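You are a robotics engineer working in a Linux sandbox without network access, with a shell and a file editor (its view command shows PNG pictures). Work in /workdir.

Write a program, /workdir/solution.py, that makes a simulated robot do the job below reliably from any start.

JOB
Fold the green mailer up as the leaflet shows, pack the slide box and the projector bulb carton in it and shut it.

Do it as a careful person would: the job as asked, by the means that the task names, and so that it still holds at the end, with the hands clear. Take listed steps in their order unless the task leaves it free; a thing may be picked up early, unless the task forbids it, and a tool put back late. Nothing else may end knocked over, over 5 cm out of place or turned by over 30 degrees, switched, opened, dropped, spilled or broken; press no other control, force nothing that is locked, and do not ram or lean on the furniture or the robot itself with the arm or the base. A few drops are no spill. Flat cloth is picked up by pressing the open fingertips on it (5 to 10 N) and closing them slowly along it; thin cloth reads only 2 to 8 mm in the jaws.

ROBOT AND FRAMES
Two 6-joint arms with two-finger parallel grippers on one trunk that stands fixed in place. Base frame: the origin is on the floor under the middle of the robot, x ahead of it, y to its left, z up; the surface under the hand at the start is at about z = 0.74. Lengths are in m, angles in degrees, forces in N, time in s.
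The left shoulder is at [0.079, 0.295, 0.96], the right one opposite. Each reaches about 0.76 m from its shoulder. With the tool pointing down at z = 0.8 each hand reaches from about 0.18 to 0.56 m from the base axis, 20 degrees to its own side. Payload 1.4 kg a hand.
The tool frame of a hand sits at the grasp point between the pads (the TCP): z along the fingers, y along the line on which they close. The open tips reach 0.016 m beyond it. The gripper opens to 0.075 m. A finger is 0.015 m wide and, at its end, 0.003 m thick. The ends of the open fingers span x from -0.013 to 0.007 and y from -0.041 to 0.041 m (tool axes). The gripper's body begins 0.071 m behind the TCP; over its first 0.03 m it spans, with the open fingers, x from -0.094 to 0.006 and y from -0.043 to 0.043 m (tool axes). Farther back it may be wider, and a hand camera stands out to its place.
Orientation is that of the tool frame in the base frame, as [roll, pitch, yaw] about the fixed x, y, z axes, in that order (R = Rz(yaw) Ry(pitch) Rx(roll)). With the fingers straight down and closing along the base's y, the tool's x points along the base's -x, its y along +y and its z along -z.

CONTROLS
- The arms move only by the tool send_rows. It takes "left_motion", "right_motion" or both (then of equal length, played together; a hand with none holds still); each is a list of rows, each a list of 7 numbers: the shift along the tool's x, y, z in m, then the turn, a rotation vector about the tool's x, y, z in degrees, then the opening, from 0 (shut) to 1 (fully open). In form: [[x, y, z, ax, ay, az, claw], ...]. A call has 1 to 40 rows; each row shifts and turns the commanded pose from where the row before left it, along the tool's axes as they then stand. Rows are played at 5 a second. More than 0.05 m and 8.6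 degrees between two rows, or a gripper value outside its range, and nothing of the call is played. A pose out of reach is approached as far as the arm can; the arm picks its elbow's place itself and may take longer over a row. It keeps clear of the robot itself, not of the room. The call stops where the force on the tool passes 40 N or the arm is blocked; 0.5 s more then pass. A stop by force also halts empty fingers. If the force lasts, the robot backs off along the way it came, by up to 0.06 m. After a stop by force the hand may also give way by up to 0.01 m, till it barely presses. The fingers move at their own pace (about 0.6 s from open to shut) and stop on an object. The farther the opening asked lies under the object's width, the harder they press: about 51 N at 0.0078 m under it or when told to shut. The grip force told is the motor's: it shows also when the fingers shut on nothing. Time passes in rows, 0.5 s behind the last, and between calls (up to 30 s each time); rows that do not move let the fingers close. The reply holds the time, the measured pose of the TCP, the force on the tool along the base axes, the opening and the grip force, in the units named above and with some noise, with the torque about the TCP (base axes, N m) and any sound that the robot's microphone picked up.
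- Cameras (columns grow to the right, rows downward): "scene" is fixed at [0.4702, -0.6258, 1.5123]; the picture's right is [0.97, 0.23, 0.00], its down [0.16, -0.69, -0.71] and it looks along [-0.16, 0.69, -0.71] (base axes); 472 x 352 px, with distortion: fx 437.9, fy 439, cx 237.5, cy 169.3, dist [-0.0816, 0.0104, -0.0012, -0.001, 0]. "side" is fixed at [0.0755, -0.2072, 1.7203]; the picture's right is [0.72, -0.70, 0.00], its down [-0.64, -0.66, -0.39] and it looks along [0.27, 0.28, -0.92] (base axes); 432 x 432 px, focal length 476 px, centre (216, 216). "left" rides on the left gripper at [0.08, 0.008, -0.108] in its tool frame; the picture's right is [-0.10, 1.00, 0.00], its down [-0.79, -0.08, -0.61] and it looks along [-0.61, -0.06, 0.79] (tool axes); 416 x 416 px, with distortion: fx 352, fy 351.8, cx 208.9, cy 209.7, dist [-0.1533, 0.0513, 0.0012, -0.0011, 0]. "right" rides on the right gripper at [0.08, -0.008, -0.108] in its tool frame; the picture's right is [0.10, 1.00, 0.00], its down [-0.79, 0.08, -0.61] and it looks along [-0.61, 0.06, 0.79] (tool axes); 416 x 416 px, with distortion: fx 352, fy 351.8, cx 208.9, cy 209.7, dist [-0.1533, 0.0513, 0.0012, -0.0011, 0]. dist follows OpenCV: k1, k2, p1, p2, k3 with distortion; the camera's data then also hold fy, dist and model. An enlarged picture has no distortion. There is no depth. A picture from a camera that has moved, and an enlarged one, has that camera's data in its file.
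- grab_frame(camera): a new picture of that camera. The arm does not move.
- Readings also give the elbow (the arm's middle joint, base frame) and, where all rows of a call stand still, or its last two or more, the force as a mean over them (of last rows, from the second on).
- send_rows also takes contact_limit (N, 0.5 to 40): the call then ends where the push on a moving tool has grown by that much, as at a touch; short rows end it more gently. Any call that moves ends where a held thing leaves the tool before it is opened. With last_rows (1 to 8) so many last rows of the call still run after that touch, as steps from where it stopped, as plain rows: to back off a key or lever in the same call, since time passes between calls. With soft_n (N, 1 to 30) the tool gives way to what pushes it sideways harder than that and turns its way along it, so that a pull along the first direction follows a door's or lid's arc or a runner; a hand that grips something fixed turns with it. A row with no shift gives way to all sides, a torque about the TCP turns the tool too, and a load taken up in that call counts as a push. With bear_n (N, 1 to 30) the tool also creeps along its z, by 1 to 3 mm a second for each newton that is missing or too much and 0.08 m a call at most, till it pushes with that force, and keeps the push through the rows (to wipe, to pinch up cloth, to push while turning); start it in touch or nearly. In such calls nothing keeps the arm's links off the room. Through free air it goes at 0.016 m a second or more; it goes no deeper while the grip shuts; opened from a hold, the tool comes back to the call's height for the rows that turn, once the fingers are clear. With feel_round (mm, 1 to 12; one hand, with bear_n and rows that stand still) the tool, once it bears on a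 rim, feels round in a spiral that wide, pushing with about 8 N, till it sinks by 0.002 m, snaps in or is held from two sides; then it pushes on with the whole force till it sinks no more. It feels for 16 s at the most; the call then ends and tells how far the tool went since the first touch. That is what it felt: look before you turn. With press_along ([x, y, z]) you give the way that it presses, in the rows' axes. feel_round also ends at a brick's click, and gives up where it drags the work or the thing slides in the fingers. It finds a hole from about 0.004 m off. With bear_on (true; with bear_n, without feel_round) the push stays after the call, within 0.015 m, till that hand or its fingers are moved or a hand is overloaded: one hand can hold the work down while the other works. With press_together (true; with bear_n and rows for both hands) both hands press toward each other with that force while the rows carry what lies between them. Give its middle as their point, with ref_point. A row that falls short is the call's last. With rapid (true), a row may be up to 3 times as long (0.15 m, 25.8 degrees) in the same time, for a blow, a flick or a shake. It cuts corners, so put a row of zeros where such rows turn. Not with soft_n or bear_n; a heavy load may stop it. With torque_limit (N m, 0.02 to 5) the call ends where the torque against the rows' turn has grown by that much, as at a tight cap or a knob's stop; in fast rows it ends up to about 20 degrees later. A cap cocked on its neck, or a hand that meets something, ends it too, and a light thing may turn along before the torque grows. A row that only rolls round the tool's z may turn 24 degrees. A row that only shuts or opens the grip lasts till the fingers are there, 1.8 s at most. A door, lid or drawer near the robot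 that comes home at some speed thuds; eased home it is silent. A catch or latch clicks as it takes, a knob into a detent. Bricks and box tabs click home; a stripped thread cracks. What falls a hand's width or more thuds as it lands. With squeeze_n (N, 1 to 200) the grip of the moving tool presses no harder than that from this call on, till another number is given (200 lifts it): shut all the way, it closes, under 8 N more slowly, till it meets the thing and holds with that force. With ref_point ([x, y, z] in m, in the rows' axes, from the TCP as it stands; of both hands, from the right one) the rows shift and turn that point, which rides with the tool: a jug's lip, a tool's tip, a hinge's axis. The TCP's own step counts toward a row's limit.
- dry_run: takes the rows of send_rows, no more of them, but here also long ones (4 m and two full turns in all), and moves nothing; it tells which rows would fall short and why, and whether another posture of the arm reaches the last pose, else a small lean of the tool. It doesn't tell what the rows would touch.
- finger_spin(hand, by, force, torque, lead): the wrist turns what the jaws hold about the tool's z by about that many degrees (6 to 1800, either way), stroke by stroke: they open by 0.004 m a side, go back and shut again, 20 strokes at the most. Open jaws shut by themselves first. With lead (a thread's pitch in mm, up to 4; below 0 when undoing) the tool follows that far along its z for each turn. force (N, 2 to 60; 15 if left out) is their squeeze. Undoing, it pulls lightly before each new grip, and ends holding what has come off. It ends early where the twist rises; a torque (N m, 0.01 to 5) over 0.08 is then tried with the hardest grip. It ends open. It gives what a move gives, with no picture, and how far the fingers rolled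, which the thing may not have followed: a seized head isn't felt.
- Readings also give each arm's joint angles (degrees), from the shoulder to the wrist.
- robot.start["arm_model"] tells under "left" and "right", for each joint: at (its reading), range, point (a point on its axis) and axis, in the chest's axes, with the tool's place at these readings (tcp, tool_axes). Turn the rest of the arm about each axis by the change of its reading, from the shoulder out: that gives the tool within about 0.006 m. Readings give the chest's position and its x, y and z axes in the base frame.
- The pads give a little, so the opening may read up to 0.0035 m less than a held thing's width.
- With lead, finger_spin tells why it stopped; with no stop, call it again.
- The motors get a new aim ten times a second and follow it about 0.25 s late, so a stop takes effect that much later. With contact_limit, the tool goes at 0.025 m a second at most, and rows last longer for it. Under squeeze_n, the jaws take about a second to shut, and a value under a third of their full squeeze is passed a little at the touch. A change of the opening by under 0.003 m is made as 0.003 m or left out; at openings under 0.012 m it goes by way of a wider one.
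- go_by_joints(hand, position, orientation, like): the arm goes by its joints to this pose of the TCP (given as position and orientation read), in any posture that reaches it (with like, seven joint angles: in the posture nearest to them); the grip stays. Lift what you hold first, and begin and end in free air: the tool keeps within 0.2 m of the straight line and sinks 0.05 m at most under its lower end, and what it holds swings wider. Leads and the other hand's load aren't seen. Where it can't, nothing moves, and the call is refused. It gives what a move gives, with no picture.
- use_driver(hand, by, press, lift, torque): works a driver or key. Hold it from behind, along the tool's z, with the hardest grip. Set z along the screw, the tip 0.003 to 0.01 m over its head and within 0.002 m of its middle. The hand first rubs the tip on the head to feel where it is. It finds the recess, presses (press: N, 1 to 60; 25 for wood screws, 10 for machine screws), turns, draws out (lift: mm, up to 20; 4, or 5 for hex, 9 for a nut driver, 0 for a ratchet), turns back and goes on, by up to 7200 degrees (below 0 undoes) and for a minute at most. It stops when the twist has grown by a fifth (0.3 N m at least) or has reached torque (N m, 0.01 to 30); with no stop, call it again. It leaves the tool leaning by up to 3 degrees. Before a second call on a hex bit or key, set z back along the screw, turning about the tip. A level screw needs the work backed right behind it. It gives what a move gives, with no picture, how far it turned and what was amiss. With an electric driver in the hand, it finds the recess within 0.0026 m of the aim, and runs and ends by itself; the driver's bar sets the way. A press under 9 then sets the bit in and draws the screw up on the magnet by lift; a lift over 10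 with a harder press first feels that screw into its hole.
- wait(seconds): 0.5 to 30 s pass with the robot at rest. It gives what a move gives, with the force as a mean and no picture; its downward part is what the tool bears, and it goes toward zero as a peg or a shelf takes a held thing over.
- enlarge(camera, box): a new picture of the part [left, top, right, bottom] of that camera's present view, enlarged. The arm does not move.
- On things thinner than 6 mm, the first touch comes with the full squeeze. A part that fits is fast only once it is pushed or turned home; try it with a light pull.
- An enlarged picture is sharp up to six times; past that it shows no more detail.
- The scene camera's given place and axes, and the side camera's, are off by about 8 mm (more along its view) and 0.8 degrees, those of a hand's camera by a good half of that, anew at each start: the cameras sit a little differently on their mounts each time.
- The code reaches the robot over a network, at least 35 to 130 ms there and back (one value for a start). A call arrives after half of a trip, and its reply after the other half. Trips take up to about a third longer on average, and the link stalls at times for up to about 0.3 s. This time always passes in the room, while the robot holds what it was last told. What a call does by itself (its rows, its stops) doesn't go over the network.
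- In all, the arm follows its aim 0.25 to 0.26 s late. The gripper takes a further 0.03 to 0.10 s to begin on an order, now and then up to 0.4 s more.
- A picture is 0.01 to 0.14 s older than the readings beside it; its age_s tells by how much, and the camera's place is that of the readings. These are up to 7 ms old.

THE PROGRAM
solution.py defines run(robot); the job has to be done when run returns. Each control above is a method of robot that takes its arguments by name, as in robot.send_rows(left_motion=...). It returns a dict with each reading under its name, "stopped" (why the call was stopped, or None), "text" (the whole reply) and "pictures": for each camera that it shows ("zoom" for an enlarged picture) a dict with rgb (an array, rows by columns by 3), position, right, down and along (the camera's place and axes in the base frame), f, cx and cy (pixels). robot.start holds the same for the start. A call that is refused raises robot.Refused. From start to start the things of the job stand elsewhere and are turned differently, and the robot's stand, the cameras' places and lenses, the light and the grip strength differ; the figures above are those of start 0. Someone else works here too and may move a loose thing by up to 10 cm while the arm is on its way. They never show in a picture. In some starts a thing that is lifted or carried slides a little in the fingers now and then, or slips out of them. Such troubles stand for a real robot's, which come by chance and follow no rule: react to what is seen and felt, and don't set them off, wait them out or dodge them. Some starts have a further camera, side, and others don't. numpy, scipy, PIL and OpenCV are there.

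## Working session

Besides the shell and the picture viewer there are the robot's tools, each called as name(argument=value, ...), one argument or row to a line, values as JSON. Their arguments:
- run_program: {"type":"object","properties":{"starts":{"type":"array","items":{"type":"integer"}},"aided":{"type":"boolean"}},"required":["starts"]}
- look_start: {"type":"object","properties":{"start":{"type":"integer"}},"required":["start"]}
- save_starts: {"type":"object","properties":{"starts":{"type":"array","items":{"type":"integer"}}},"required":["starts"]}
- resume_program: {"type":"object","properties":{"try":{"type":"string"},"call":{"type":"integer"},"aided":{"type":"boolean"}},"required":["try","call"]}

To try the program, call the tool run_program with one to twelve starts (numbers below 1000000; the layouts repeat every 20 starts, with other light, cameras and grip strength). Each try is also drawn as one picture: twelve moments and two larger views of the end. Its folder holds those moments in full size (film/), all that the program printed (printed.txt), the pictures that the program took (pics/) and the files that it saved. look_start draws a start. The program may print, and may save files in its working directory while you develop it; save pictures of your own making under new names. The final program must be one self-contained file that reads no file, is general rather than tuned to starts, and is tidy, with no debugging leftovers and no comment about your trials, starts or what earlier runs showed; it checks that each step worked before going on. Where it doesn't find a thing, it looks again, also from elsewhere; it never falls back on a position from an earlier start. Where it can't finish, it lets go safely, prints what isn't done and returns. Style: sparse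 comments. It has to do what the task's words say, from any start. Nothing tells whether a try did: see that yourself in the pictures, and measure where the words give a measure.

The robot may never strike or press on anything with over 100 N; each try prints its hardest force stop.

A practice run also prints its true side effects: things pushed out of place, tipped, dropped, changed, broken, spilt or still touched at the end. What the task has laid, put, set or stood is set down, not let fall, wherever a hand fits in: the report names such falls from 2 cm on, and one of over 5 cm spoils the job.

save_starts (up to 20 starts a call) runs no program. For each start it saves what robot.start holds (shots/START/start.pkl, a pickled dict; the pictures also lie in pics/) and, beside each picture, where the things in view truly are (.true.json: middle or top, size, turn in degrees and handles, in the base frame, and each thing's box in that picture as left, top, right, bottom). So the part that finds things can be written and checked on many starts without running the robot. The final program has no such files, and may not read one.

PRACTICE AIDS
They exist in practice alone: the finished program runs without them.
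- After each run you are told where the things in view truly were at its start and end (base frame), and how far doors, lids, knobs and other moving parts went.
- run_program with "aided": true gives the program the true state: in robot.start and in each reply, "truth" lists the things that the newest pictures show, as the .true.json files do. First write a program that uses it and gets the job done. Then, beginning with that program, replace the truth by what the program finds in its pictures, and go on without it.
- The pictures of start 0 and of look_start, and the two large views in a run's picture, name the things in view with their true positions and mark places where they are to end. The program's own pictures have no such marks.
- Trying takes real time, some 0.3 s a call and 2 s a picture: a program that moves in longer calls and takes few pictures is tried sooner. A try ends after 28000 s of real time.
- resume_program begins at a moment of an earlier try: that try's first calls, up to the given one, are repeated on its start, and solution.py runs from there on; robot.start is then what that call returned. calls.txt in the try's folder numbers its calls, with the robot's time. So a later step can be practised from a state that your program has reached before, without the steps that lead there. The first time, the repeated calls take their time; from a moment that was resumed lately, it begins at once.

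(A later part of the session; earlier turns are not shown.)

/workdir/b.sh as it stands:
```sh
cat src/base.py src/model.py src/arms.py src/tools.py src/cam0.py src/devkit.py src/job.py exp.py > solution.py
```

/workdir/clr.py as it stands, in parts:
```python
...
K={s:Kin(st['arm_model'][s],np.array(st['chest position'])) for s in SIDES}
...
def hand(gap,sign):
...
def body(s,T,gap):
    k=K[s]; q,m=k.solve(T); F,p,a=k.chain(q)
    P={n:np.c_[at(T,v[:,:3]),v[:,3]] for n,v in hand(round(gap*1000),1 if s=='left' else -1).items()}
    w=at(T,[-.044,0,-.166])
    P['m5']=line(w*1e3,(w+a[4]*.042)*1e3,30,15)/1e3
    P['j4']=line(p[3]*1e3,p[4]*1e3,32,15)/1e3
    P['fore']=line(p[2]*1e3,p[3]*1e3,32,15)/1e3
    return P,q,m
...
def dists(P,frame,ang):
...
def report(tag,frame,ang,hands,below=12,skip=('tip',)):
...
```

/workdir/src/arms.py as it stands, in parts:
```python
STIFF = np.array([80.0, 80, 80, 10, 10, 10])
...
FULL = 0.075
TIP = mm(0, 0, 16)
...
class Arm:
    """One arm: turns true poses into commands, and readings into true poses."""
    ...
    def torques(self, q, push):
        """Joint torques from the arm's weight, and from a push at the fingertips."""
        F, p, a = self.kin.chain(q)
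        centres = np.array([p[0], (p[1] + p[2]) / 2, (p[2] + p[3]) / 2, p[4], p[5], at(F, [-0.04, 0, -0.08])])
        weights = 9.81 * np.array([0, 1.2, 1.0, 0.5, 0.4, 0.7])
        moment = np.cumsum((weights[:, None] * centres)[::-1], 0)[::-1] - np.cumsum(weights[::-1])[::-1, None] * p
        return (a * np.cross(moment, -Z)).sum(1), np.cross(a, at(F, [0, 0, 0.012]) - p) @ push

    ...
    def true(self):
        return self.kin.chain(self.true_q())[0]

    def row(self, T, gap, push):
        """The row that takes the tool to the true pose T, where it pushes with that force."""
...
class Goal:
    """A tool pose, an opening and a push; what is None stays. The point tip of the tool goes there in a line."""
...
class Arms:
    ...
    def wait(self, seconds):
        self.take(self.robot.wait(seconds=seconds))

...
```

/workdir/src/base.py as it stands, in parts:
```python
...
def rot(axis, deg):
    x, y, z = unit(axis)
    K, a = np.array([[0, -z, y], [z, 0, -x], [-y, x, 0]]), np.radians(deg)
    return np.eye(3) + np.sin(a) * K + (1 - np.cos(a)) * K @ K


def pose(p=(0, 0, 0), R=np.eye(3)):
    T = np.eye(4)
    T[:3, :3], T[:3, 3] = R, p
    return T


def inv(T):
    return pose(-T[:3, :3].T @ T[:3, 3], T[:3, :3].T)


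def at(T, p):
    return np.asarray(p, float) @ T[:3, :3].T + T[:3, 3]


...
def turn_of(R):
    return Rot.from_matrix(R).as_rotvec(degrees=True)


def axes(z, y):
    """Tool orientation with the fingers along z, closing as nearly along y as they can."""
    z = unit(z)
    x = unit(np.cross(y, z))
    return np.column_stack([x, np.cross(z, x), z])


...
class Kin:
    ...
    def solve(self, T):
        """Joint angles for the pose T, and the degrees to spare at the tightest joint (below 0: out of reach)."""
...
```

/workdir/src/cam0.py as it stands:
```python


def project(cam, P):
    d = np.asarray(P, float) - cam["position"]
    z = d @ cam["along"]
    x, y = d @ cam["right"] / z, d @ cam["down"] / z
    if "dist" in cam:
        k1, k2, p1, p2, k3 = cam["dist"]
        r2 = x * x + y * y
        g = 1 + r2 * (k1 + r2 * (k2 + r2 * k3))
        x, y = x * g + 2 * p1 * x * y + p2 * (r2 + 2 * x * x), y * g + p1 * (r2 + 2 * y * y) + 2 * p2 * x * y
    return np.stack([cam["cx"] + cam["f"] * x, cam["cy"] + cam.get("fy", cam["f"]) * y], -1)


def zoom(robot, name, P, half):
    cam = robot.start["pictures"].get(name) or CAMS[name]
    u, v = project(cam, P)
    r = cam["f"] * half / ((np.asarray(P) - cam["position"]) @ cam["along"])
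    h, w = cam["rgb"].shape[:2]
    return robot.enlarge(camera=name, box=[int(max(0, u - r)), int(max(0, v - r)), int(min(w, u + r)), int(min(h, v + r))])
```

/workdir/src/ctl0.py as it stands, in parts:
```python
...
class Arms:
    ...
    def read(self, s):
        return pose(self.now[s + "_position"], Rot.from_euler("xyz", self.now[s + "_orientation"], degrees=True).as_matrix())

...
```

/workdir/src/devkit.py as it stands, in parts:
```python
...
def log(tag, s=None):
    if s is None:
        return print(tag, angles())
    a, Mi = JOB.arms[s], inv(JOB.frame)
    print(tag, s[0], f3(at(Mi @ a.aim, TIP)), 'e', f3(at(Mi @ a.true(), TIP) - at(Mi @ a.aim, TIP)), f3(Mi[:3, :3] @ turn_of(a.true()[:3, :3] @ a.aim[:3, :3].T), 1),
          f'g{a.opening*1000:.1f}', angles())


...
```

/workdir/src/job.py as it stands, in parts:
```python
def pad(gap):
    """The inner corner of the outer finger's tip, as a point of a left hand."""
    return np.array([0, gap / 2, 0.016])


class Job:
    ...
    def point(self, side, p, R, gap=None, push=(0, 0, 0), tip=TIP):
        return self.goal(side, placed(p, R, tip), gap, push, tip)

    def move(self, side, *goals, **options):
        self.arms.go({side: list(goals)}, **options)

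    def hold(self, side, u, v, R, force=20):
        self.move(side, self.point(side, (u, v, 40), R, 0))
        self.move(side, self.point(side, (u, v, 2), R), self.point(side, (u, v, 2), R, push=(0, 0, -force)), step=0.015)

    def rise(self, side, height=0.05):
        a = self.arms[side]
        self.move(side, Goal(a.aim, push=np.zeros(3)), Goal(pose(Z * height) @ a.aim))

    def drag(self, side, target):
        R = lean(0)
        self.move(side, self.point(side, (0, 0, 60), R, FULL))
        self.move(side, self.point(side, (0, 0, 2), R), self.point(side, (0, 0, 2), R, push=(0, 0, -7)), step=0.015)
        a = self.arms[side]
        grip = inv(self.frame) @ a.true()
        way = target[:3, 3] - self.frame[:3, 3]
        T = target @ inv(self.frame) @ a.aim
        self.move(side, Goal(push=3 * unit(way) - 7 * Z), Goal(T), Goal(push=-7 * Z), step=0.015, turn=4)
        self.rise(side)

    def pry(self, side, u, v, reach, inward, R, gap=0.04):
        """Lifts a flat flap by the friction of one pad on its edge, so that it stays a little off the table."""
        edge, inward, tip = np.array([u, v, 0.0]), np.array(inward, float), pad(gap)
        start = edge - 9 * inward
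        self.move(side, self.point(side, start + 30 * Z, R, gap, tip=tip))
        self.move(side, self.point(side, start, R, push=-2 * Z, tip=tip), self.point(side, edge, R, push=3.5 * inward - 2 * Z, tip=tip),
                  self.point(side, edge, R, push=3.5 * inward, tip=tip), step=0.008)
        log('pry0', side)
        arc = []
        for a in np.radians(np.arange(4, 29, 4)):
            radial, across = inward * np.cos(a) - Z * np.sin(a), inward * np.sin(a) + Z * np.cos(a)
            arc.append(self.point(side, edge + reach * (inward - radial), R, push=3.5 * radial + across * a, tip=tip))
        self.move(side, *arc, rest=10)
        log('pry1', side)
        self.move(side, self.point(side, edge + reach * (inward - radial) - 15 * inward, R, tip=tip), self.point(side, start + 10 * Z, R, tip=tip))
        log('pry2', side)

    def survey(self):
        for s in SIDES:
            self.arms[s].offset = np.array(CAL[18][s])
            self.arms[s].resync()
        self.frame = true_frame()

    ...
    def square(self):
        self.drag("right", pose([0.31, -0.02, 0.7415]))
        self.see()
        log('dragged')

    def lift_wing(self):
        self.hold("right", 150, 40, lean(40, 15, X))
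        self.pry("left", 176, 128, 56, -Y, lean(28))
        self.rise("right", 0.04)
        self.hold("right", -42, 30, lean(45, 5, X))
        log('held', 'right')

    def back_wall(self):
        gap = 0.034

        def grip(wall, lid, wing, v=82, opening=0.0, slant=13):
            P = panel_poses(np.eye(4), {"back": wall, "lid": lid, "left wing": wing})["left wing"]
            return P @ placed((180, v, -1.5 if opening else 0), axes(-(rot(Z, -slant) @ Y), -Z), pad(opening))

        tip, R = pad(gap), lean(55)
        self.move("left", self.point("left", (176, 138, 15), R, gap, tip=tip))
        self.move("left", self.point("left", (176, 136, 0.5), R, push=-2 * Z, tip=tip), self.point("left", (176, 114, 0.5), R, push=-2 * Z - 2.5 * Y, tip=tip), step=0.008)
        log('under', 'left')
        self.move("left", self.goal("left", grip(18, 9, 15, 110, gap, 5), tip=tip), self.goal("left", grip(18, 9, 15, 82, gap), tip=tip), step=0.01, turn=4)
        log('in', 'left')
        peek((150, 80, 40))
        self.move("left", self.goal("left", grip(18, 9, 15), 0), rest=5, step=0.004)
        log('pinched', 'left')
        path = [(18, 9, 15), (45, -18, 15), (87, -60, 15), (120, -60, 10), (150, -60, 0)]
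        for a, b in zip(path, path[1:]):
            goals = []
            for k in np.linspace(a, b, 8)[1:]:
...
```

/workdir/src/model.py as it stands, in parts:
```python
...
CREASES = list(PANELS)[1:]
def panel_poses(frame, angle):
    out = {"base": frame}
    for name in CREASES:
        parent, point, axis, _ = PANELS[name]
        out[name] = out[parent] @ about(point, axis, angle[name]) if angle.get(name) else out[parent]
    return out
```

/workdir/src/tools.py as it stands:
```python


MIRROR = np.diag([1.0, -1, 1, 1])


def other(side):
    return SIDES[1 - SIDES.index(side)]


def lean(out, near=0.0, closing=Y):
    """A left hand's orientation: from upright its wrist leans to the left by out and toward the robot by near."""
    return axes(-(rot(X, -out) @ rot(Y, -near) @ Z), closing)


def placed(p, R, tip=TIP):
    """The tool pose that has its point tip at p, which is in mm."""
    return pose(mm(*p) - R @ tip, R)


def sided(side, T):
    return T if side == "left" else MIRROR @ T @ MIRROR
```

```bash
cd /workdir; python3 - <<'E'
s=open('src/job.py').read()
a=s.index('    def drag('); b=s.index('    def survey(')
s=s[:a]+'''    def drag(self, side, target):
        R, a = lean(0), self.arms[side]
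        self.move(side, self.point(side, (0, 0, 60), R, FULL))
        self.move(side, self.point(side, (0, 0, 2), R), self.point(side, (0, 0, 2), R, push=(0, 0, -7)), step=0.015)
        want = target @ inv(self.frame) @ a.true()
        goal = target @ inv(self.frame) @ a.aim
        for _ in range(3):
            self.move(side, Goal(goal), step=0.015, turn=4)
            miss = (want - a.true())[:3, 3] * [1, 1, 0]
            if np.linalg.norm(miss) < 0.004:
                break
            goal = pose(miss) @ goal
        self.move(side, Goal(pose((a.true() - a.aim)[:3, 3] * [1, 1, 0]) @ a.aim))
        self.rise(side)

    def pry(self, side, u, v, reach, inward, R):
        """Lifts a flat flap by the friction of one pad on its edge, so that it stays a little off the table."""
        edge, inward, tip = np.array([u, v, 0.0]), np.array(inward, float), pad(FULL)
        start = edge - 8 * inward
        self.move(side, self.point(side, start + 30 * Z, R, FULL, tip=tip))
        self.move(side, self.point(side, start, R, push=-3 * Z, tip=tip), self.point(side, edge, R, push=5 * inward - 3 * Z, tip=tip), step=0.005, rest=1)
        log('pry0', side)
        arc = []
        for a in np.radians(np.arange(0, 31, 3)):
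            radial, across = inward * np.cos(a) - Z * np.sin(a), inward * np.sin(a) + Z * np.cos(a)
            arc.append(self.point(side, edge + reach * (inward - radial), R, push=5 * radial + 2 * a * across, tip=tip))
        self.move(side, *arc, rest=8)
        log('pry1', side)
        self.move(side, self.point(side, start + 25 * Z, R, tip=tip))
        log('pry2', side)

'''+s[b:]
s=s.replace('pose([0.31, -0.02, 0.7415])','pose([0.30, -0.01, 0.7415])').replace('''-Y, lean(28))
        self.rise("right", 0.04)
        self.hold("right", -42, 30, lean(45, 5, X))
        log('held', 'right')
''','''-Y, lean(6, 6))
''').replace('''        self.move("left", self.point("left", (176, 136, 0.5), R, push=-2 * Z, tip=tip), self.point("left", (176, 114, 0.5), R, push=-2 * Z - 2.5 * Y, tip=tip), step=0.008)
        log('under', 'left')
''','''        self.move("left", self.point("left", (176, 136, 1.5), R, tip=tip), self.point("left", (176, 114, 1.5), R, push=-2 * Y, tip=tip), step=0.008)
        log('under', 'left')
        self.rise("right", 0.04)
        self.hold("right", -42, 30, lean(45, 5, X))
        log('held', 'right')
''')
open('src/job.py','w').write(s)
E
echo > exp.py; sh b.sh
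```

```text
(no output)
```

run_program(
  starts=[18],
  aided=true,
)

```text
start 18: the program ran to its end; ended at 20 s after 12 calls; force stops 0; side effects: ml box lid is still touched; picture: runs/031_start18/film.png
truly, at the start (base frame, m): green mailer middle [0.336, -0.103, 0.741], turned -91.0 degrees; slide box middle [0.49, 0.253, 0.749], turned -8.0 degrees; green mailer inside top [0.34, -0.103, 0.743], turned -91.0 degrees; projector bulb carton middle [0.543, -0.367, 0.749], turned -74.0 degrees; pump strainer middle [0.375, 0.65, 0.904], turned -90.0 degrees; pump housing middle [0.384, 0.642, 0.869], turned -90.0 degrees; pump gasket middle [0.375, 0.65, 0.841], turned -90.0 degrees; scrap tray middle [0.45, 0.415, 0.754], turned -90.0 degrees; worn impeller middle [0.27, 0.46, 0.753], turned -90.0 degrees; pump motor middle [0.375, 0.65, 0.828], turned -90.0 degrees; knurled panel nut middle [0.26, -0.551, 0.755], turned -90.0 degrees; knurled panel nut middle [0.26, -0.609, 0.755], turned -90.0 degrees; cartridge fuse middle [0.321, -0.58, 0.761], turned -90.0 degrees; cartridge fuse middle [0.369, -0.58, 0.761], turned -90.0 degrees; fuse parts board middle [0.35, -0.58, 0.752], turned -90.0 degrees; main plug middle [0.44, -0.58, 0.772], turned -90.0 degrees
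truly, at the end (base frame, m): green mailer middle [0.305, -0.02, 0.742], turned -94.0 degrees; slide box middle [0.49, 0.253, 0.749], turned -8.0 degrees; green mailer inside top [0.309, -0.02, 0.743], turned -94.0 degrees; projector bulb carton middle [0.543, -0.367, 0.749], turned -74.0 degrees; green mailer right lid wing middle [0.464, -0.127, 0.742], turned to 0.2 degrees (shut 90.0, open 0.0); green mailer lid middle [0.471, -0.031, 0.742], turned to 0.1 degrees (shut 90.0, open 0.0); green mailer right back ear middle [0.38, -0.128, 0.742], turned to 0.1 degrees (shut 90.0, open 0.0); green mailer back wall middle [0.389, -0.026, 0.742], turned to -0.1 degrees (shut 90.0, open 0.0); green mailer tuck flap middle [0.55, -0.037, 0.742], turned to 0.0 degrees (shut 90.0, open 0.0); green mailer left lid wing middle [0.478, 0.064, 0.742], turned to 0.1 degrees (shut 90.0, open 0.0); green mailer right outer wall middle [0.297, -0.136, 0.742], turned to 0.0 degrees (shut 90.0, open 0.0); green mailer left back ear middle [0.395, 0.077, 0.742], turned to 0.1 degrees (shut 90.0, open 0.0); green mailer right wall top middle [0.295, -0.171, 0.742], turned to -0.0 degrees (shut 90.0, open 0.0); pump strainer middle [0.375, 0.65, 0.904], turned -90.0 degrees; green mailer right inner wall middle [0.292, -0.206, 0.742], turned to 0.1 degrees (shut 90.0, open 0.0); pump housing middle [0.384, 0.642, 0.869], turned -90.0 degrees
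truly, parts that move: green mailer back wall turns from 90 (shut) to 0 (open) degrees: -0 at the start, -0.1 to -0 on the way, -0.1 at the end; green mailer front wall turns from 90 (shut) to 0 (open) degrees: 0 at the start, 0 to 0.1 on the way, 0.1 at the end; green mailer right outer wall turns from 90 (shut) to 0 (open) degrees: -0 at the start, -0 to -0 on the way, 0 at the end; green mailer left outer wall turns from 90 (shut) to 0 (open) degrees: -0 at the start, -0 to 0.1 on the way, 0 at the end; green mailer right back ear turns from 90 (shut) to 0 (open) degrees: 0 at the start, 0 to 0.1 on the way, 0.1 at the end; green mailer right front ear turns from 90 (shut) to 0 (open) degrees: -0 at the start, -0 to -0 on the way, 0 at the end; green mailer left back ear turns from 90 (shut) to 0 (open) degrees: 0 at the start, 0 to 0.1 on the way, 0.1 at the end; green mailer left front ear turns from 90 (shut) to 0 (open) degrees: -0 at the start, -0 to 0.1 on the way, 0.1 at the end
== survey done at call 1, t=1
dragged  | [0.305, -0.02, 0.741] y-4 t0
== square done at call 9, t=14
TROUBLE a move ended early: stopped in row 7 (right hand): the arm was blocked (hand on something outside); the commanded pose is now the measured one
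end  | [0.305, -0.02, 0.742] y-4 t0
```

```bash
cd /workdir; cat > d2.py <<'E'
exec(open('clr.py').read()); exec(open('src/tools.py').read())
for side,fr,yaw,u,v,R in (('right',(.321,-.051),-2,150,40,lean(40,15,X)),('right',(.305,-.02),-4,150,40,lean(40,15,X)),('left',(.321,-.051),-2,150,40,lean(40,15,X)),('right',(.321,-.051),-2,-42,30,lean(45,5,X))):
    a=Arm(side,st); T=pose([*fr,.7415],rot(Z,yaw))@sided(side,placed((u,v,2),R))
    a.row(T,0,np.zeros(3)); c0=a.cmd; a.row(T,0,-20*Z); c1=a.cmd
    print(side,((c1-c0)[:3,3]*1000).round(1),np.linalg.norm((c1-c0)[:3,3]).round(4),turn_of(c0[:3,:3].T@c1[:3,:3]).round(1),(a.kin.solve(c1)[0]-a.kin.solve(c0)[0]).round(1))
E
OMP_NUM_THREADS=1 python3 d2.py; tail -4 runs/031_start18/calls.txt
```

```text
right [-104.3  -52.7  -75.2] 0.139 [-14.6  17.   11.9] [ 0.   6.3  4.7 13.4  5.3  1. ]
right [-105.4  -61.1  -76. ] 0.1436 [-14.5  18.9  11. ] [ 0.   6.2  4.7 14.5  4.3  1. ]
left [-103.9   79.9  -94.8] 0.1617 [ 15.5  20.5 -11.2] [-0.   7.2  5.3 14.8  4.   1. ]
right [-67.1 -63.8 -44. ] 0.1026 [-7.5 17.2 10.2] [ 0.   4.1  3.2 12.9  6.7  0.3]
9 13.7 s wait
10 16.8 s send_rows
11 19.3 s send_rows
12 19.5 s enlarge
```

```bash
cd /workdir; python3 - <<'E'
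s=open('src/job.py').read()
s=s.replace('''    def hold(self, side, u, v, R, force=20):
        self.move(side, self.point(side, (u, v, 40), R, 0))
        self.move(side, self.point(side, (u, v, 2), R), self.point(side, (u, v, 2), R, push=(0, 0, -force)), step=0.015)
''','''    def press(self, side, force=18):
        """Bears down where the hand is, as hard as its soft wrist allows."""
        a = self.arms[side]
        give = np.degrees(np.abs(a.torques(a.aim_q, Z)[1] / STIFF)).max()
        self.move(side, Goal(push=-Z * min(force, 10 / give)))
        print('press', min(force, 10 / give))

    def hold(self, side, u, v, R):
        self.move(side, self.point(side, (u, v, 40), R, 0), self.point(side, (u, v, 2), R), step=0.02)
        self.press(side)
''').replace('self.hold("right", 150, 40, lean(40, 15, X))','self.hold("right", 150, 40, lean(30, 8, X))').replace("lean(45, 5, X)","lean(35, 5, X)")
open('src/job.py','w').write(s)
E
sh b.sh
```

```text
(no output)
```

resume_program(
  try="031_start18",
  call=9,
  aided=true,
)

```text
start 18: the program ran to its end; ended at 41 s after 12 calls; force stops 1, the hardest at 40 N; side effects: none; picture: runs/032_start18/film.png
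truly, at the start (base frame, m): green mailer middle [0.336, -0.103, 0.741], turned -91.0 degrees; slide box middle [0.49, 0.253, 0.749], turned -8.0 degrees; green mailer inside top [0.34, -0.103, 0.743], turned -91.0 degrees; projector bulb carton middle [0.543, -0.367, 0.749], turned -74.0 degrees; pump strainer middle [0.375, 0.65, 0.904], turned -90.0 degrees; pump housing middle [0.384, 0.642, 0.869], turned -90.0 degrees; pump gasket middle [0.375, 0.65, 0.841], turned -90.0 degrees; scrap tray middle [0.45, 0.415, 0.754], turned -90.0 degrees; worn impeller middle [0.27, 0.46, 0.753], turned -90.0 degrees; pump motor middle [0.375, 0.65, 0.828], turned -90.0 degrees; knurled panel nut middle [0.26, -0.551, 0.755], turned -90.0 degrees; knurled panel nut middle [0.26, -0.609, 0.755], turned -90.0 degrees; cartridge fuse middle [0.321, -0.58, 0.761], turned -90.0 degrees; cartridge fuse middle [0.369, -0.58, 0.761], turned -90.0 degrees; fuse parts board middle [0.35, -0.58, 0.752], turned -90.0 degrees; main plug middle [0.44, -0.58, 0.772], turned -90.0 degrees
truly, at the end (base frame, m): green mailer middle [0.292, -0.029, 0.742], turned -99.0 degrees; slide box middle [0.49, 0.253, 0.749], turned -8.0 degrees; green mailer inside top [0.296, -0.029, 0.743], turned -99.0 degrees; projector bulb carton middle [0.543, -0.367, 0.749], turned -74.0 degrees; green mailer left lid wing middle [0.471, 0.04, 0.743], turned to 4.6 degrees (shut 90.0, open 0.0); green mailer front wall middle [0.209, -0.016, 0.742], turned to 0.1 degrees (shut 90.0, open 0.0); green mailer right outer wall middle [0.274, -0.143, 0.742], turned to 0.3 degrees (shut 90.0, open 0.0); green mailer right front ear middle [0.194, -0.117, 0.742], turned to 0.0 degrees (shut 90.0, open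 0.0); green mailer left back ear middle [0.39, 0.06, 0.742], turned to 0.1 degrees (shut 90.0, open 0.0); green mailer back wall middle [0.375, -0.042, 0.742], turned to 0.0 degrees (shut 90.0, open 0.0); green mailer right wall top middle [0.268, -0.179, 0.742], turned to -0.0 degrees (shut 90.0, open 0.0); green mailer right back ear middle [0.357, -0.143, 0.742], turned to 0.1 degrees (shut 90.0, open 0.0); green mailer lid middle [0.456, -0.055, 0.742], turned to -0.0 degrees (shut 90.0, open 0.0); green mailer tuck flap middle [0.534, -0.067, 0.742], turned to 0.0 degrees (shut 90.0, open 0.0); green mailer left front ear middle [0.227, 0.086, 0.742], turned to 0.1 degrees (shut 90.0, open 0.0); green mailer right inner wall middle [0.263, -0.213, 0.742], turned to 0.1 degrees (shut 90.0, open 0.0)
truly, parts that move: green mailer back wall turns from 90 (shut) to 0 (open) degrees: -0 at the start, -0.1 to -0 on the way, 0 at the end; green mailer front wall turns from 90 (shut) to 0 (open) degrees: 0 at the start, 0 to 0.1 on the way, 0.1 at the end; green mailer right outer wall turns from 90 (shut) to 0 (open) degrees: -0 at the start, -0 to 0.3 on the way, 0.3 at the end; green mailer left outer wall turns from 90 (shut) to 0 (open) degrees: -0 at the start, -0 to 0.1 on the way, 0 at the end; green mailer right back ear turns from 90 (shut) to 0 (open) degrees: 0 at the start, 0 to 0.1 on the way, 0.1 at the end; green mailer right front ear turns from 90 (shut) to 0 (open) degrees: -0 at the start, -0 to -0 on the way, 0 at the end; green mailer left back ear turns from 90 (shut) to 0 (open) degrees: 0 at the start, 0 to 0.1 on the way, 0.1 at the end; green mailer left front ear turns from 90 (shut) to 0 (open) degrees: -0 at the start, -0 to 0.1 on the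 way, 0.1 at the end
press 18
pry0 l [176 91 4] e [-7 1 -2] [-0 2 0] g75.0  | [0.305, -0.02, 0.742] y-4 t0
pry1 l [176 83 32] e [-7 5 -10] [1 1 0] g75.0 Lliwi=21 | [0.305, -0.02, 0.742] y-4 t0
pry2 l [176 99 29] e [-2 3 -0] [1 0 -0] g75.0 Lliwi=6 | [0.305, -0.02, 0.742] y-4 t0
== lift_wing done at call 16, t=32
under l [176 104 15] e [1 15 -2] [1 1 2] g33.8  | [0.305, -0.02, 0.742] y-4 t0
TROUBLE a move ended early: stopped in row 12 (right hand): the force on the tool passed its limit at 40 N (the readings are from after the stop); the commanded pose is now the measured one
end Lliwi=5 | [0.292, -0.029, 0.742] y-9 t0
```

```bash
cd /workdir; python3 - <<'E'
s=open('src/job.py').read()
s=s.replace('''        self.move(side, self.point(side, (u, v, 40), R, 0), self.point(side, (u, v, 2), R), step=0.02)
''','''        self.move(side, self.point(side, (u, v, 40), R, 0), self.point(side, (u, v, 14), R), step=0.025)
        self.move(side, self.point(side, (u, v, 2), R), step=0.004)
''')
s=s.replace('''        arc = []
        for a in np.radians(np.arange(0, 31, 3)):
            radial, across = inward * np.cos(a) - Z * np.sin(a), inward * np.sin(a) + Z * np.cos(a)
            arc.append(self.point(side, edge + reach * (inward - radial), R, push=5 * radial + 2 * a * across, tip=tip))
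        self.move(side, *arc, rest=8)
        log('pry1', side)
''','''
        def lifted(degrees):
            a = np.radians(min(degrees, 28))
            radial, across = inward * np.cos(a) - Z * np.sin(a), inward * np.sin(a) + Z * np.cos(a)
            return self.point(side, edge + reach * (inward - radial), R, push=5 * radial + 0.05 * degrees * across + 0.12 * max(0, degrees - 28) * Z, tip=tip)

        floor = self.where(side, tip)[2]
        self.move(side, *map(lifted, range(0, 29, 2)))
        for more in range(32, 60, 4):
            log('pry1', side)
            if self.where(side, tip)[2] - floor > 0.45 * reach:
                break
            self.move(side, lifted(more))
        self.arms.wait(2)
''')
s=s.replace('''    def move(self''','''    def where(self, side, tip=TIP):
        """Where a point of the hand is, in mm and as a left hand would have it."""
        return 1000 * at(sided(side, inv(self.frame) @ self.arms[side].true()), tip)

    def move(self''',1)
s=s.replace('''self.point("left", (176, 114, 1.5), R, push=-2 * Y, tip=tip), step=0.008)
        log('under', 'left')
''','''self.point("left", (176, 119, 2), R, tip=tip), step=0.004)
        log('under', 'left')
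        self.move("left", self.point("left", (176, 112, 22), lean(70), tip=tip), step=0.004, turn=3)
        log('under2', 'left')
''').replace("self.point(\"left\", (176, 136, 1.5), R, tip=tip)","self.point(\"left\", (176, 136, 2), R, tip=tip)")
open('src/job.py','w').write(s)
E
sh b.sh
```

```text
(no output)
```

resume_program(
  try="031_start18",
  call=9,
  aided=true,
)

```text
start 18: the program ran to its end; ended at 80 s after 30 calls; force stops 0; side effects: ml box is still touched; picture: runs/033_start18/film.png
truly, at the start (base frame, m): green mailer middle [0.336, -0.103, 0.741], turned -91.0 degrees; slide box middle [0.49, 0.253, 0.749], turned -8.0 degrees; green mailer inside top [0.34, -0.103, 0.743], turned -91.0 degrees; projector bulb carton middle [0.543, -0.367, 0.749], turned -74.0 degrees; pump strainer middle [0.375, 0.65, 0.904], turned -90.0 degrees; pump housing middle [0.384, 0.642, 0.869], turned -90.0 degrees; pump gasket middle [0.375, 0.65, 0.841], turned -90.0 degrees; scrap tray middle [0.45, 0.415, 0.754], turned -90.0 degrees; worn impeller middle [0.27, 0.46, 0.753], turned -90.0 degrees; pump motor middle [0.375, 0.65, 0.828], turned -90.0 degrees; knurled panel nut middle [0.26, -0.551, 0.755], turned -90.0 degrees; knurled panel nut middle [0.26, -0.609, 0.755], turned -90.0 degrees; cartridge fuse middle [0.321, -0.58, 0.761], turned -90.0 degrees; cartridge fuse middle [0.369, -0.58, 0.761], turned -90.0 degrees; fuse parts board middle [0.35, -0.58, 0.752], turned -90.0 degrees; main plug middle [0.44, -0.58, 0.772], turned -90.0 degrees
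truly, at the end (base frame, m): green mailer middle [0.311, -0.028, 0.741], turned -101.0 degrees; slide box middle [0.49, 0.253, 0.749], turned -8.0 degrees; green mailer inside top [0.315, -0.029, 0.743], turned -101.0 degrees; projector bulb carton middle [0.543, -0.367, 0.749], turned -74.0 degrees; green mailer front wall middle [0.229, -0.012, 0.742], turned to 1.3 degrees (shut 90.0, open 0.0); green mailer right front ear middle [0.21, -0.112, 0.743], turned to 1.4 degrees (shut 90.0, open 0.0); green mailer right outer wall middle [0.288, -0.142, 0.742], turned to 0.8 degrees (shut 90.0, open 0.0); green mailer left lid wing middle [0.439, 0.044, 0.839], turned to 14.8 degrees (shut 90.0, open 0.0); green mailer right wall top middle [0.281, -0.177, 0.742], turned to 0.2 degrees (shut 90.0, open 0.0); green mailer back wall middle [0.38, -0.041, 0.768], turned to 55.2 degrees (shut 90.0, open 0.0); green mailer right back ear middle [0.359, -0.142, 0.767], turned to 0.9 degrees (shut 90.0, open 0.0); green mailer left back ear middle [0.399, 0.059, 0.767], turned to 0.1 degrees (shut 90.0, open 0.0); green mailer left inner wall middle [0.347, 0.155, 0.742], turned to -0.0 degrees (shut 90.0, open 0.0); green mailer left wall top middle [0.34, 0.121, 0.742], turned to -0.0 degrees (shut 90.0, open 0.0); green mailer right inner wall middle [0.275, -0.211, 0.743], turned to 0.1 degrees (shut 90.0, open 0.0); green mailer left outer wall middle [0.333, 0.086, 0.742], turned to 0.4 degrees (shut 90.0, open 0.0)
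truly, parts that move: green mailer back wall turns from 90 (shut) to 0 (open) degrees: 0 at the start, 0 to 104 on the way, 55.2 at the end; green mailer front wall turns from 90 (shut) to 0 (open) degrees: 0.1 at the start, 0.1 to 3.9 on the way, 1.3 at the end; green mailer left outer wall turns from 90 (shut) to 0 (open) degrees: 0 at the start, 0 to 0.4 on the way, 0.4 at the end; green mailer right outer wall turns from 90 (shut) to 0 (open) degrees: 0 at the start, 0 to 1.2 on the way, 0.8 at the end; green mailer left back ear turns from 90 (shut) to 0 (open) degrees: 0.1 at the start, 0.1 to 0.1 on the way, 0.1 at the end; green mailer left front ear turns from 90 (shut) to 0 (open) degrees: 0.1 at the start, 0.1 to 0.2 on the way, 0.1 at the end; green mailer right back ear turns from 90 (shut) to 0 (open) degrees: 0 at the start, 0 to 1 on the way, 0.9 at the end; green mailer right front ear turns from 90 (shut) to 0 (open) degrees: 0 at the start, 0 to 1.4 on the way, 1.4 at the end
press 18
pry0 l [176 91 4] e [-7 1 -2] [-0 2 0] g75.0  | [0.305, -0.02, 0.742] y-4 t0
pry1 l [176 84 30] e [-7 4 -7] [1 1 0] g75.0 Lliwi=21 | [0.305, -0.02, 0.742] y-4 t0
pry1 l [176 84 30] e [-7 1 -0] [1 2 -0] g75.0 Lliwi=30 | [0.305, -0.02, 0.742] y-4 t0
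pry2 l [176 99 29] e [-2 1 0] [1 0 -0] g75.0 Lliwi=12 | [0.305, -0.02, 0.742] y-4 t0
== lift_wing done at call 19, t=36
under l [176 109 16] e [-0 1 0] [0 -0 0] g33.5 Lliwi=15 | [0.305, -0.02, 0.742] y-4 t0
under2 l [176 106 38] e [-2 2 -9] [2 0 0] g33.7 Lliwi=26 | [0.305, -0.02, 0.742] y-4 t0
press 17.70007863149144
held r [-42 -30 2] e [4 2 3] [0 -1 -0] g0.0 ba=3 fr=1 Lliwi=20 li=1 Rbaea=1 Rfrea=1 Rou=1 | [0.305, -0.02, 0.741] y-5 t0
in l [162 78 64] e [4 9 -9] [2 -1 1] g33.8 ba=10 fr=1 Lliwi=32 li=6 Rbaea=1 Rfrea=1 | [0.308, -0.023, 0.742] y-8 t0
pinched l [169 82 51] e [2 7 -5] [2 -0 1] g2.0 ba=12 fr=1 Lliwi=19 li=14 Rbaea=1 Rfrea=1 | [0.309, -0.025, 0.741] y-9 t0
(45, -18, 15) l [153 82 77] e [9 7 -5] [1 -3 1] g2.0 ba=23 fr=4 Lliwi=19 li=3 Rbaea=1 Rfrea=1 Rou=1 | [0.309, -0.025, 0.745] y-9 t4
(87, -60, 15) l [110 82 96] e [29 9 -3] [2 -10 1] g2.1 ba=48 fr=2 Lliwi=19 li=-12 Rbaea=1 Rfrea=1 Rou=1 | [0.308, -0.024, 0.742] y-8 t1
(120, -60, 10) l [49 82 112] e [34 14 9] [1 -9 4] g2.0 ba=78 fr=1 Lliwi=18 li=-9 Rbaea=1 Rfrea=1 Rou=1 | [0.308, -0.024, 0.741] y-8 t0
(150, -60, 0) l [-5 82 96] e [39 14 22] [-1 -9 4] g2.1 ba=104 fr=1 Lliwi=12 li=-4 Rbaea=1 Rfrea=1 Rliwi=1 Rou=1 | [0.311, -0.027, 0.741] y-11 t0
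waited l [-5 82 96] e [39 13 22] [-1 -9 4] g2.1 ba=104 fr=1 Lliwi=12 li=-4 Rbaea=1 Rfrea=1 Rliwi=1 Rou=1 | [0.311, -0.028, 0.741] y-11 t0
back l [95 82 115] e [20 4 -3] [2 -7 1] g2.0 ba=66 fr=1 Lliwi=18 li=-8 Rbaea=1 Rfrea=1 Rou=1 tu=-1 | [0.311, -0.028, 0.741] y-11 t0
free l [86 149 123] e [-2 1 -2] [0 0 -0] g20.0 ba=55 fr=1 Lliwi=15 Rbaea=1 Rfrea=1 Rou=1 | [0.311, -0.028, 0.741] y-11 t0
== back_wall done at call 39, t=80
```

```bash
cd /workdir
cat > d1.py <<'E'
exec(open('clr.py').read()); exec(open('src/tools.py').read())
def grip(th,om,beta=13,u=180,v=82):
    W=panel_poses(np.eye(4),{'back':th,'left wing':om})['left wing']
    return W@placed((u,v,0),axes(-(rot(Z,-beta)@Y),-Z))
for x,y,beta,L in ((.30,0,5,((20,10),(50,10),(90,10))),(.30,.07,5,((20,10),(50,10),(90,10))),(.41,0,13,((50,8),(90,5),(120,0),(145,0))),(.41,0,22,((50,8),(90,5),(120,0),(145,0))),(.41,.07,22,((50,8),(90,5),(120,0),(145,0)))):
  M=pose([x,y,.7415])
  H=M@sided('right',placed((-15,60,1.5),lean(35,0,X)))
  for th,om in L:
    h={'left':(M@grip(th,om,beta),.003)}
    if th<=90: h['right']=(H,.06)
    report(f'{x} {y} b{beta} {th} {om}',M,{'back':th,'left wing':om},h,skip=('tip','finger'))
M=pose([.3,0,.7415]);H=M@sided('right',placed((-15,60,1.5),lean(35,0,X)))
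for th in (0,28):
  c,s=np.cos(np.radians(th)),np.sin(np.radians(th))
  report('pry',M,{'back':th,'left back ear':th*.6},{'left':(M@placed((51.7+61.5*c,100,61.5*s),lean(0,-6,X),np.array([0,.0375,.016])),.075),'right':(H,.06)})
E
OMP_NUM_THREADS=1 python3 d1.py | cut -c1-190 | sed 's/| r q[^]]*] sp[0-9]*/| r/'
```

```text
0.3 0 b5 20 10 | l q[5, 62, 86, 12, 12, 1] sp10  | r  | LR tip/finger:177
0.3 0 b5 50 10 | l q[6, 40, 118, -24, 15, -3] sp13  | r  | LR tip/finger:139
0.3 0 b5 90 10 | l q[9, 27, 155, -77, 20, -14] sp11  | r rail/lid:8 rail/Rwing:8 rail/Rback ear:10 | LR tip/finger:103
0.3 0.07 b5 20 10 | l q[-3, 73, 63, 67, 12, -43] sp10  | r  | LR tip/finger:177
0.3 0.07 b5 50 10 | l q[-4, 43, 104, 31, 10, -47] sp8  | r  | LR tip/finger:139
0.3 0.07 b5 90 10 | l q[-6, 17, 149, -26, 6, -51] sp4  | r rail/lid:8 rail/Rwing:8 rail/Rback ear:10 | LR tip/finger:103
0.41 0 b13 50 8 | l q[6, 67, 52, 48, 15, -36] sp13  | r  | LR tip/finger:140
0.41 0 b13 90 5 | l q[8, 32, 117, -11, 18, -45] sp16  | r rail/lid:8 rail/Rwing:8 rail/Rback ear:10 | LR tip/finger:104
0.41 0 b13 120 0 | l q[10, 26, 144, -44, 20, -64] sp18 
0.41 0 b13 145 0 | l q[12, 49, 158, -99, 24, -72] sp-11 
0.41 0 b22 50 8 | l q[7, 84, 14, 86, 22, -51] sp-22  | r  | LR tip/finger:141
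0.41 0 b22 90 5 | l q[10, 29, 110, 8, 26, -55] sp24  | r rail/lid:8 rail/Rwing:8 rail/Rback ear:10 | LR tip/finger:103
0.41 0 b22 120 0 | l q[13, 18, 144, -33, 31, -67] sp29 
0.41 0 b22 145 0 | l q[18, 44, 162, -96, 38, -74] sp-8 j4/plate:11 fore/plate:11
0.41 0.07 b22 50 8 | l q[0, 85, 14, 103, 23, -70] sp-50  | r  | LR tip/finger:141
0.41 0.07 b22 90 5 | l q[-1, 32, 104, 34, 22, -78] sp20  | r rail/lid:8 rail/Rwing:8 rail/Rback ear:10 | LR tip/finger:103
0.41 0.07 b22 120 0 | l q[-1, 17, 140, -4, 22, -92] sp20 
0.41 0.07 b22 145 0 | l q[-1, 36, 164, -73, 21, -92] sp11 
pry | l q[36, 47, 91, 47, 86, -54] sp41 finger/table:7 | r finger/table:5 | LR rail/finger:25
pry | l q[37, 42, 92, 51, 86, -53] sp37 finger/Lwing:4 finger/Lback ear:5 finger/back:7 finger/lid:10 | r finger/table:5 | LR finger/finger:22
```

```bash
cd /workdir; cat >> src/tools.py <<'E'


def aimed(tilt, bearing=0.0, roll=0.0):
    """A left hand's orientation: the wrist is tilted from upright toward the left, and from there by bearing toward the robot.
    With no roll the fingers close in the plane of the tilt; a roll of 90 has the camera under the hand."""
    return rot(Z, bearing) @ rot(X, -tilt) @ rot(Z, -roll) @ np.diag([-1.0, 1, -1])
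E
cat > opt.py <<'E'
exec(open('/workdir/clr.py').read()); exec(open('/workdir/src/tools.py').read())
from scipy.optimize import minimize
def pad(g): return np.array([0,g/2,.016])
def score(par,p,ang,gap,tip,frames,ok,side='left',full=False):
    R=aimed(*par); worst=1e9; why=None
    for i,M in enumerate(frames):
        T=M@sided(side,placed(p,R,tip))
        if i==0:
            P,q,m=body(side,T,gap); d=dists(P,M,ang)
            for (a,b),v in d.items():
                if a=='tip' and b!='table' and not b.endswith('wing'): continue
                if a in('finger','tip') and b in ok: v+=ok[b]
                if v<worst: worst,why=v,(a,b)
        else: q,m=K[side].solve(T)
        if m<worst: worst,why=m,('ik',i,q.round().astype(int).tolist())
    return (worst,why) if full else -worst
def best(p,ang,gap,tip,frames,ok,starts,cap=12,side='left'):
    out=[]
    for s in starts:
        f=lambda x:max(score(x,p,ang,gap,tip,frames,ok,side),-cap)+.01*np.abs(x-s).sum()
        r=minimize(f,s,method='Nelder-Mead',options=dict(initial_simplex=np.array(s)+np.r_[[[0,0,0]],np.eye(3)*12],maxfev=90))
        out.append((r.fun,r.x))
    x=min(out,key=lambda o:o[0])[1]; w,why=score(x,p,ang,gap,tip,frames,ok,side,True)
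    return f"{x.round().astype(int).tolist()} {w:.0f} {why}"
def behind(th,r,v,off=5):
    c,s=np.cos(np.radians(th)),np.sin(np.radians(th))
    return (51.7+r*c+off*s,v,r*s-off*c)
E
cat > d3.py <<'E'
exec(open('opt.py').read())
F=[pose([.3,y,.7415]) for y in (.03,0,.06)]
ok={'back':10,'left back ear':10,'table':4}
print(aimed(0,0,90).round(), (aimed(30)-lean(30)).round(3).any())
for th,r in ((20,55),(35,55),(50,55),(70,50),(95,50)):
    print('open',th,best(behind(th,r,68,4),{'back':th,'left back ear':12},.075,pad(.075),F,ok,[(75,0,0),(70,-10,30)]))
for th,r in ((45,45),(55,45),(70,45),(90,50),(120,50),(142,50)):
    print('shut',th,best(behind(th,r,62,6),{'back':th,'left back ear':5},0,TIP,F,ok,[(60,-20,0),(45,0,0)]))
E
time OMP_NUM_THREADS=1 python3 d3.py
```

```text
[[-0.  1.  0.]
 [ 1.  0.  0.]
 [ 0.  0. -1.]] False
open 20 [52, 40, 96] 7 ('tip', 'left wing')
open 35 [81, 5, 2] 8 ('finger', 'back')
open 50 [80, 4, 12] 8 ('finger', 'left wing')
open 70 [83, 8, 41] 8 ('finger', 'back')
open 95 [67, -25, -16] 11 ('finger', 'lid')
shut 45 [42, 45, -32] 5 ('finger', 'left back ear')
shut 55 [65, 19, -12] 3 ('finger', 'left back ear')
shut 70 [72, -22, -10] 7 ('finger', 'left wing')
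shut 90 [81, -13, 0] 7 ('finger', 'lid')
shut 120 [60, -36, -25] 12 ('finger', 'lid')
shut 142 [60, -22, 0] 12 ('finger', 'lid')
real	0m7.806s
user	0m7.227s
sys	0m0.142s
```

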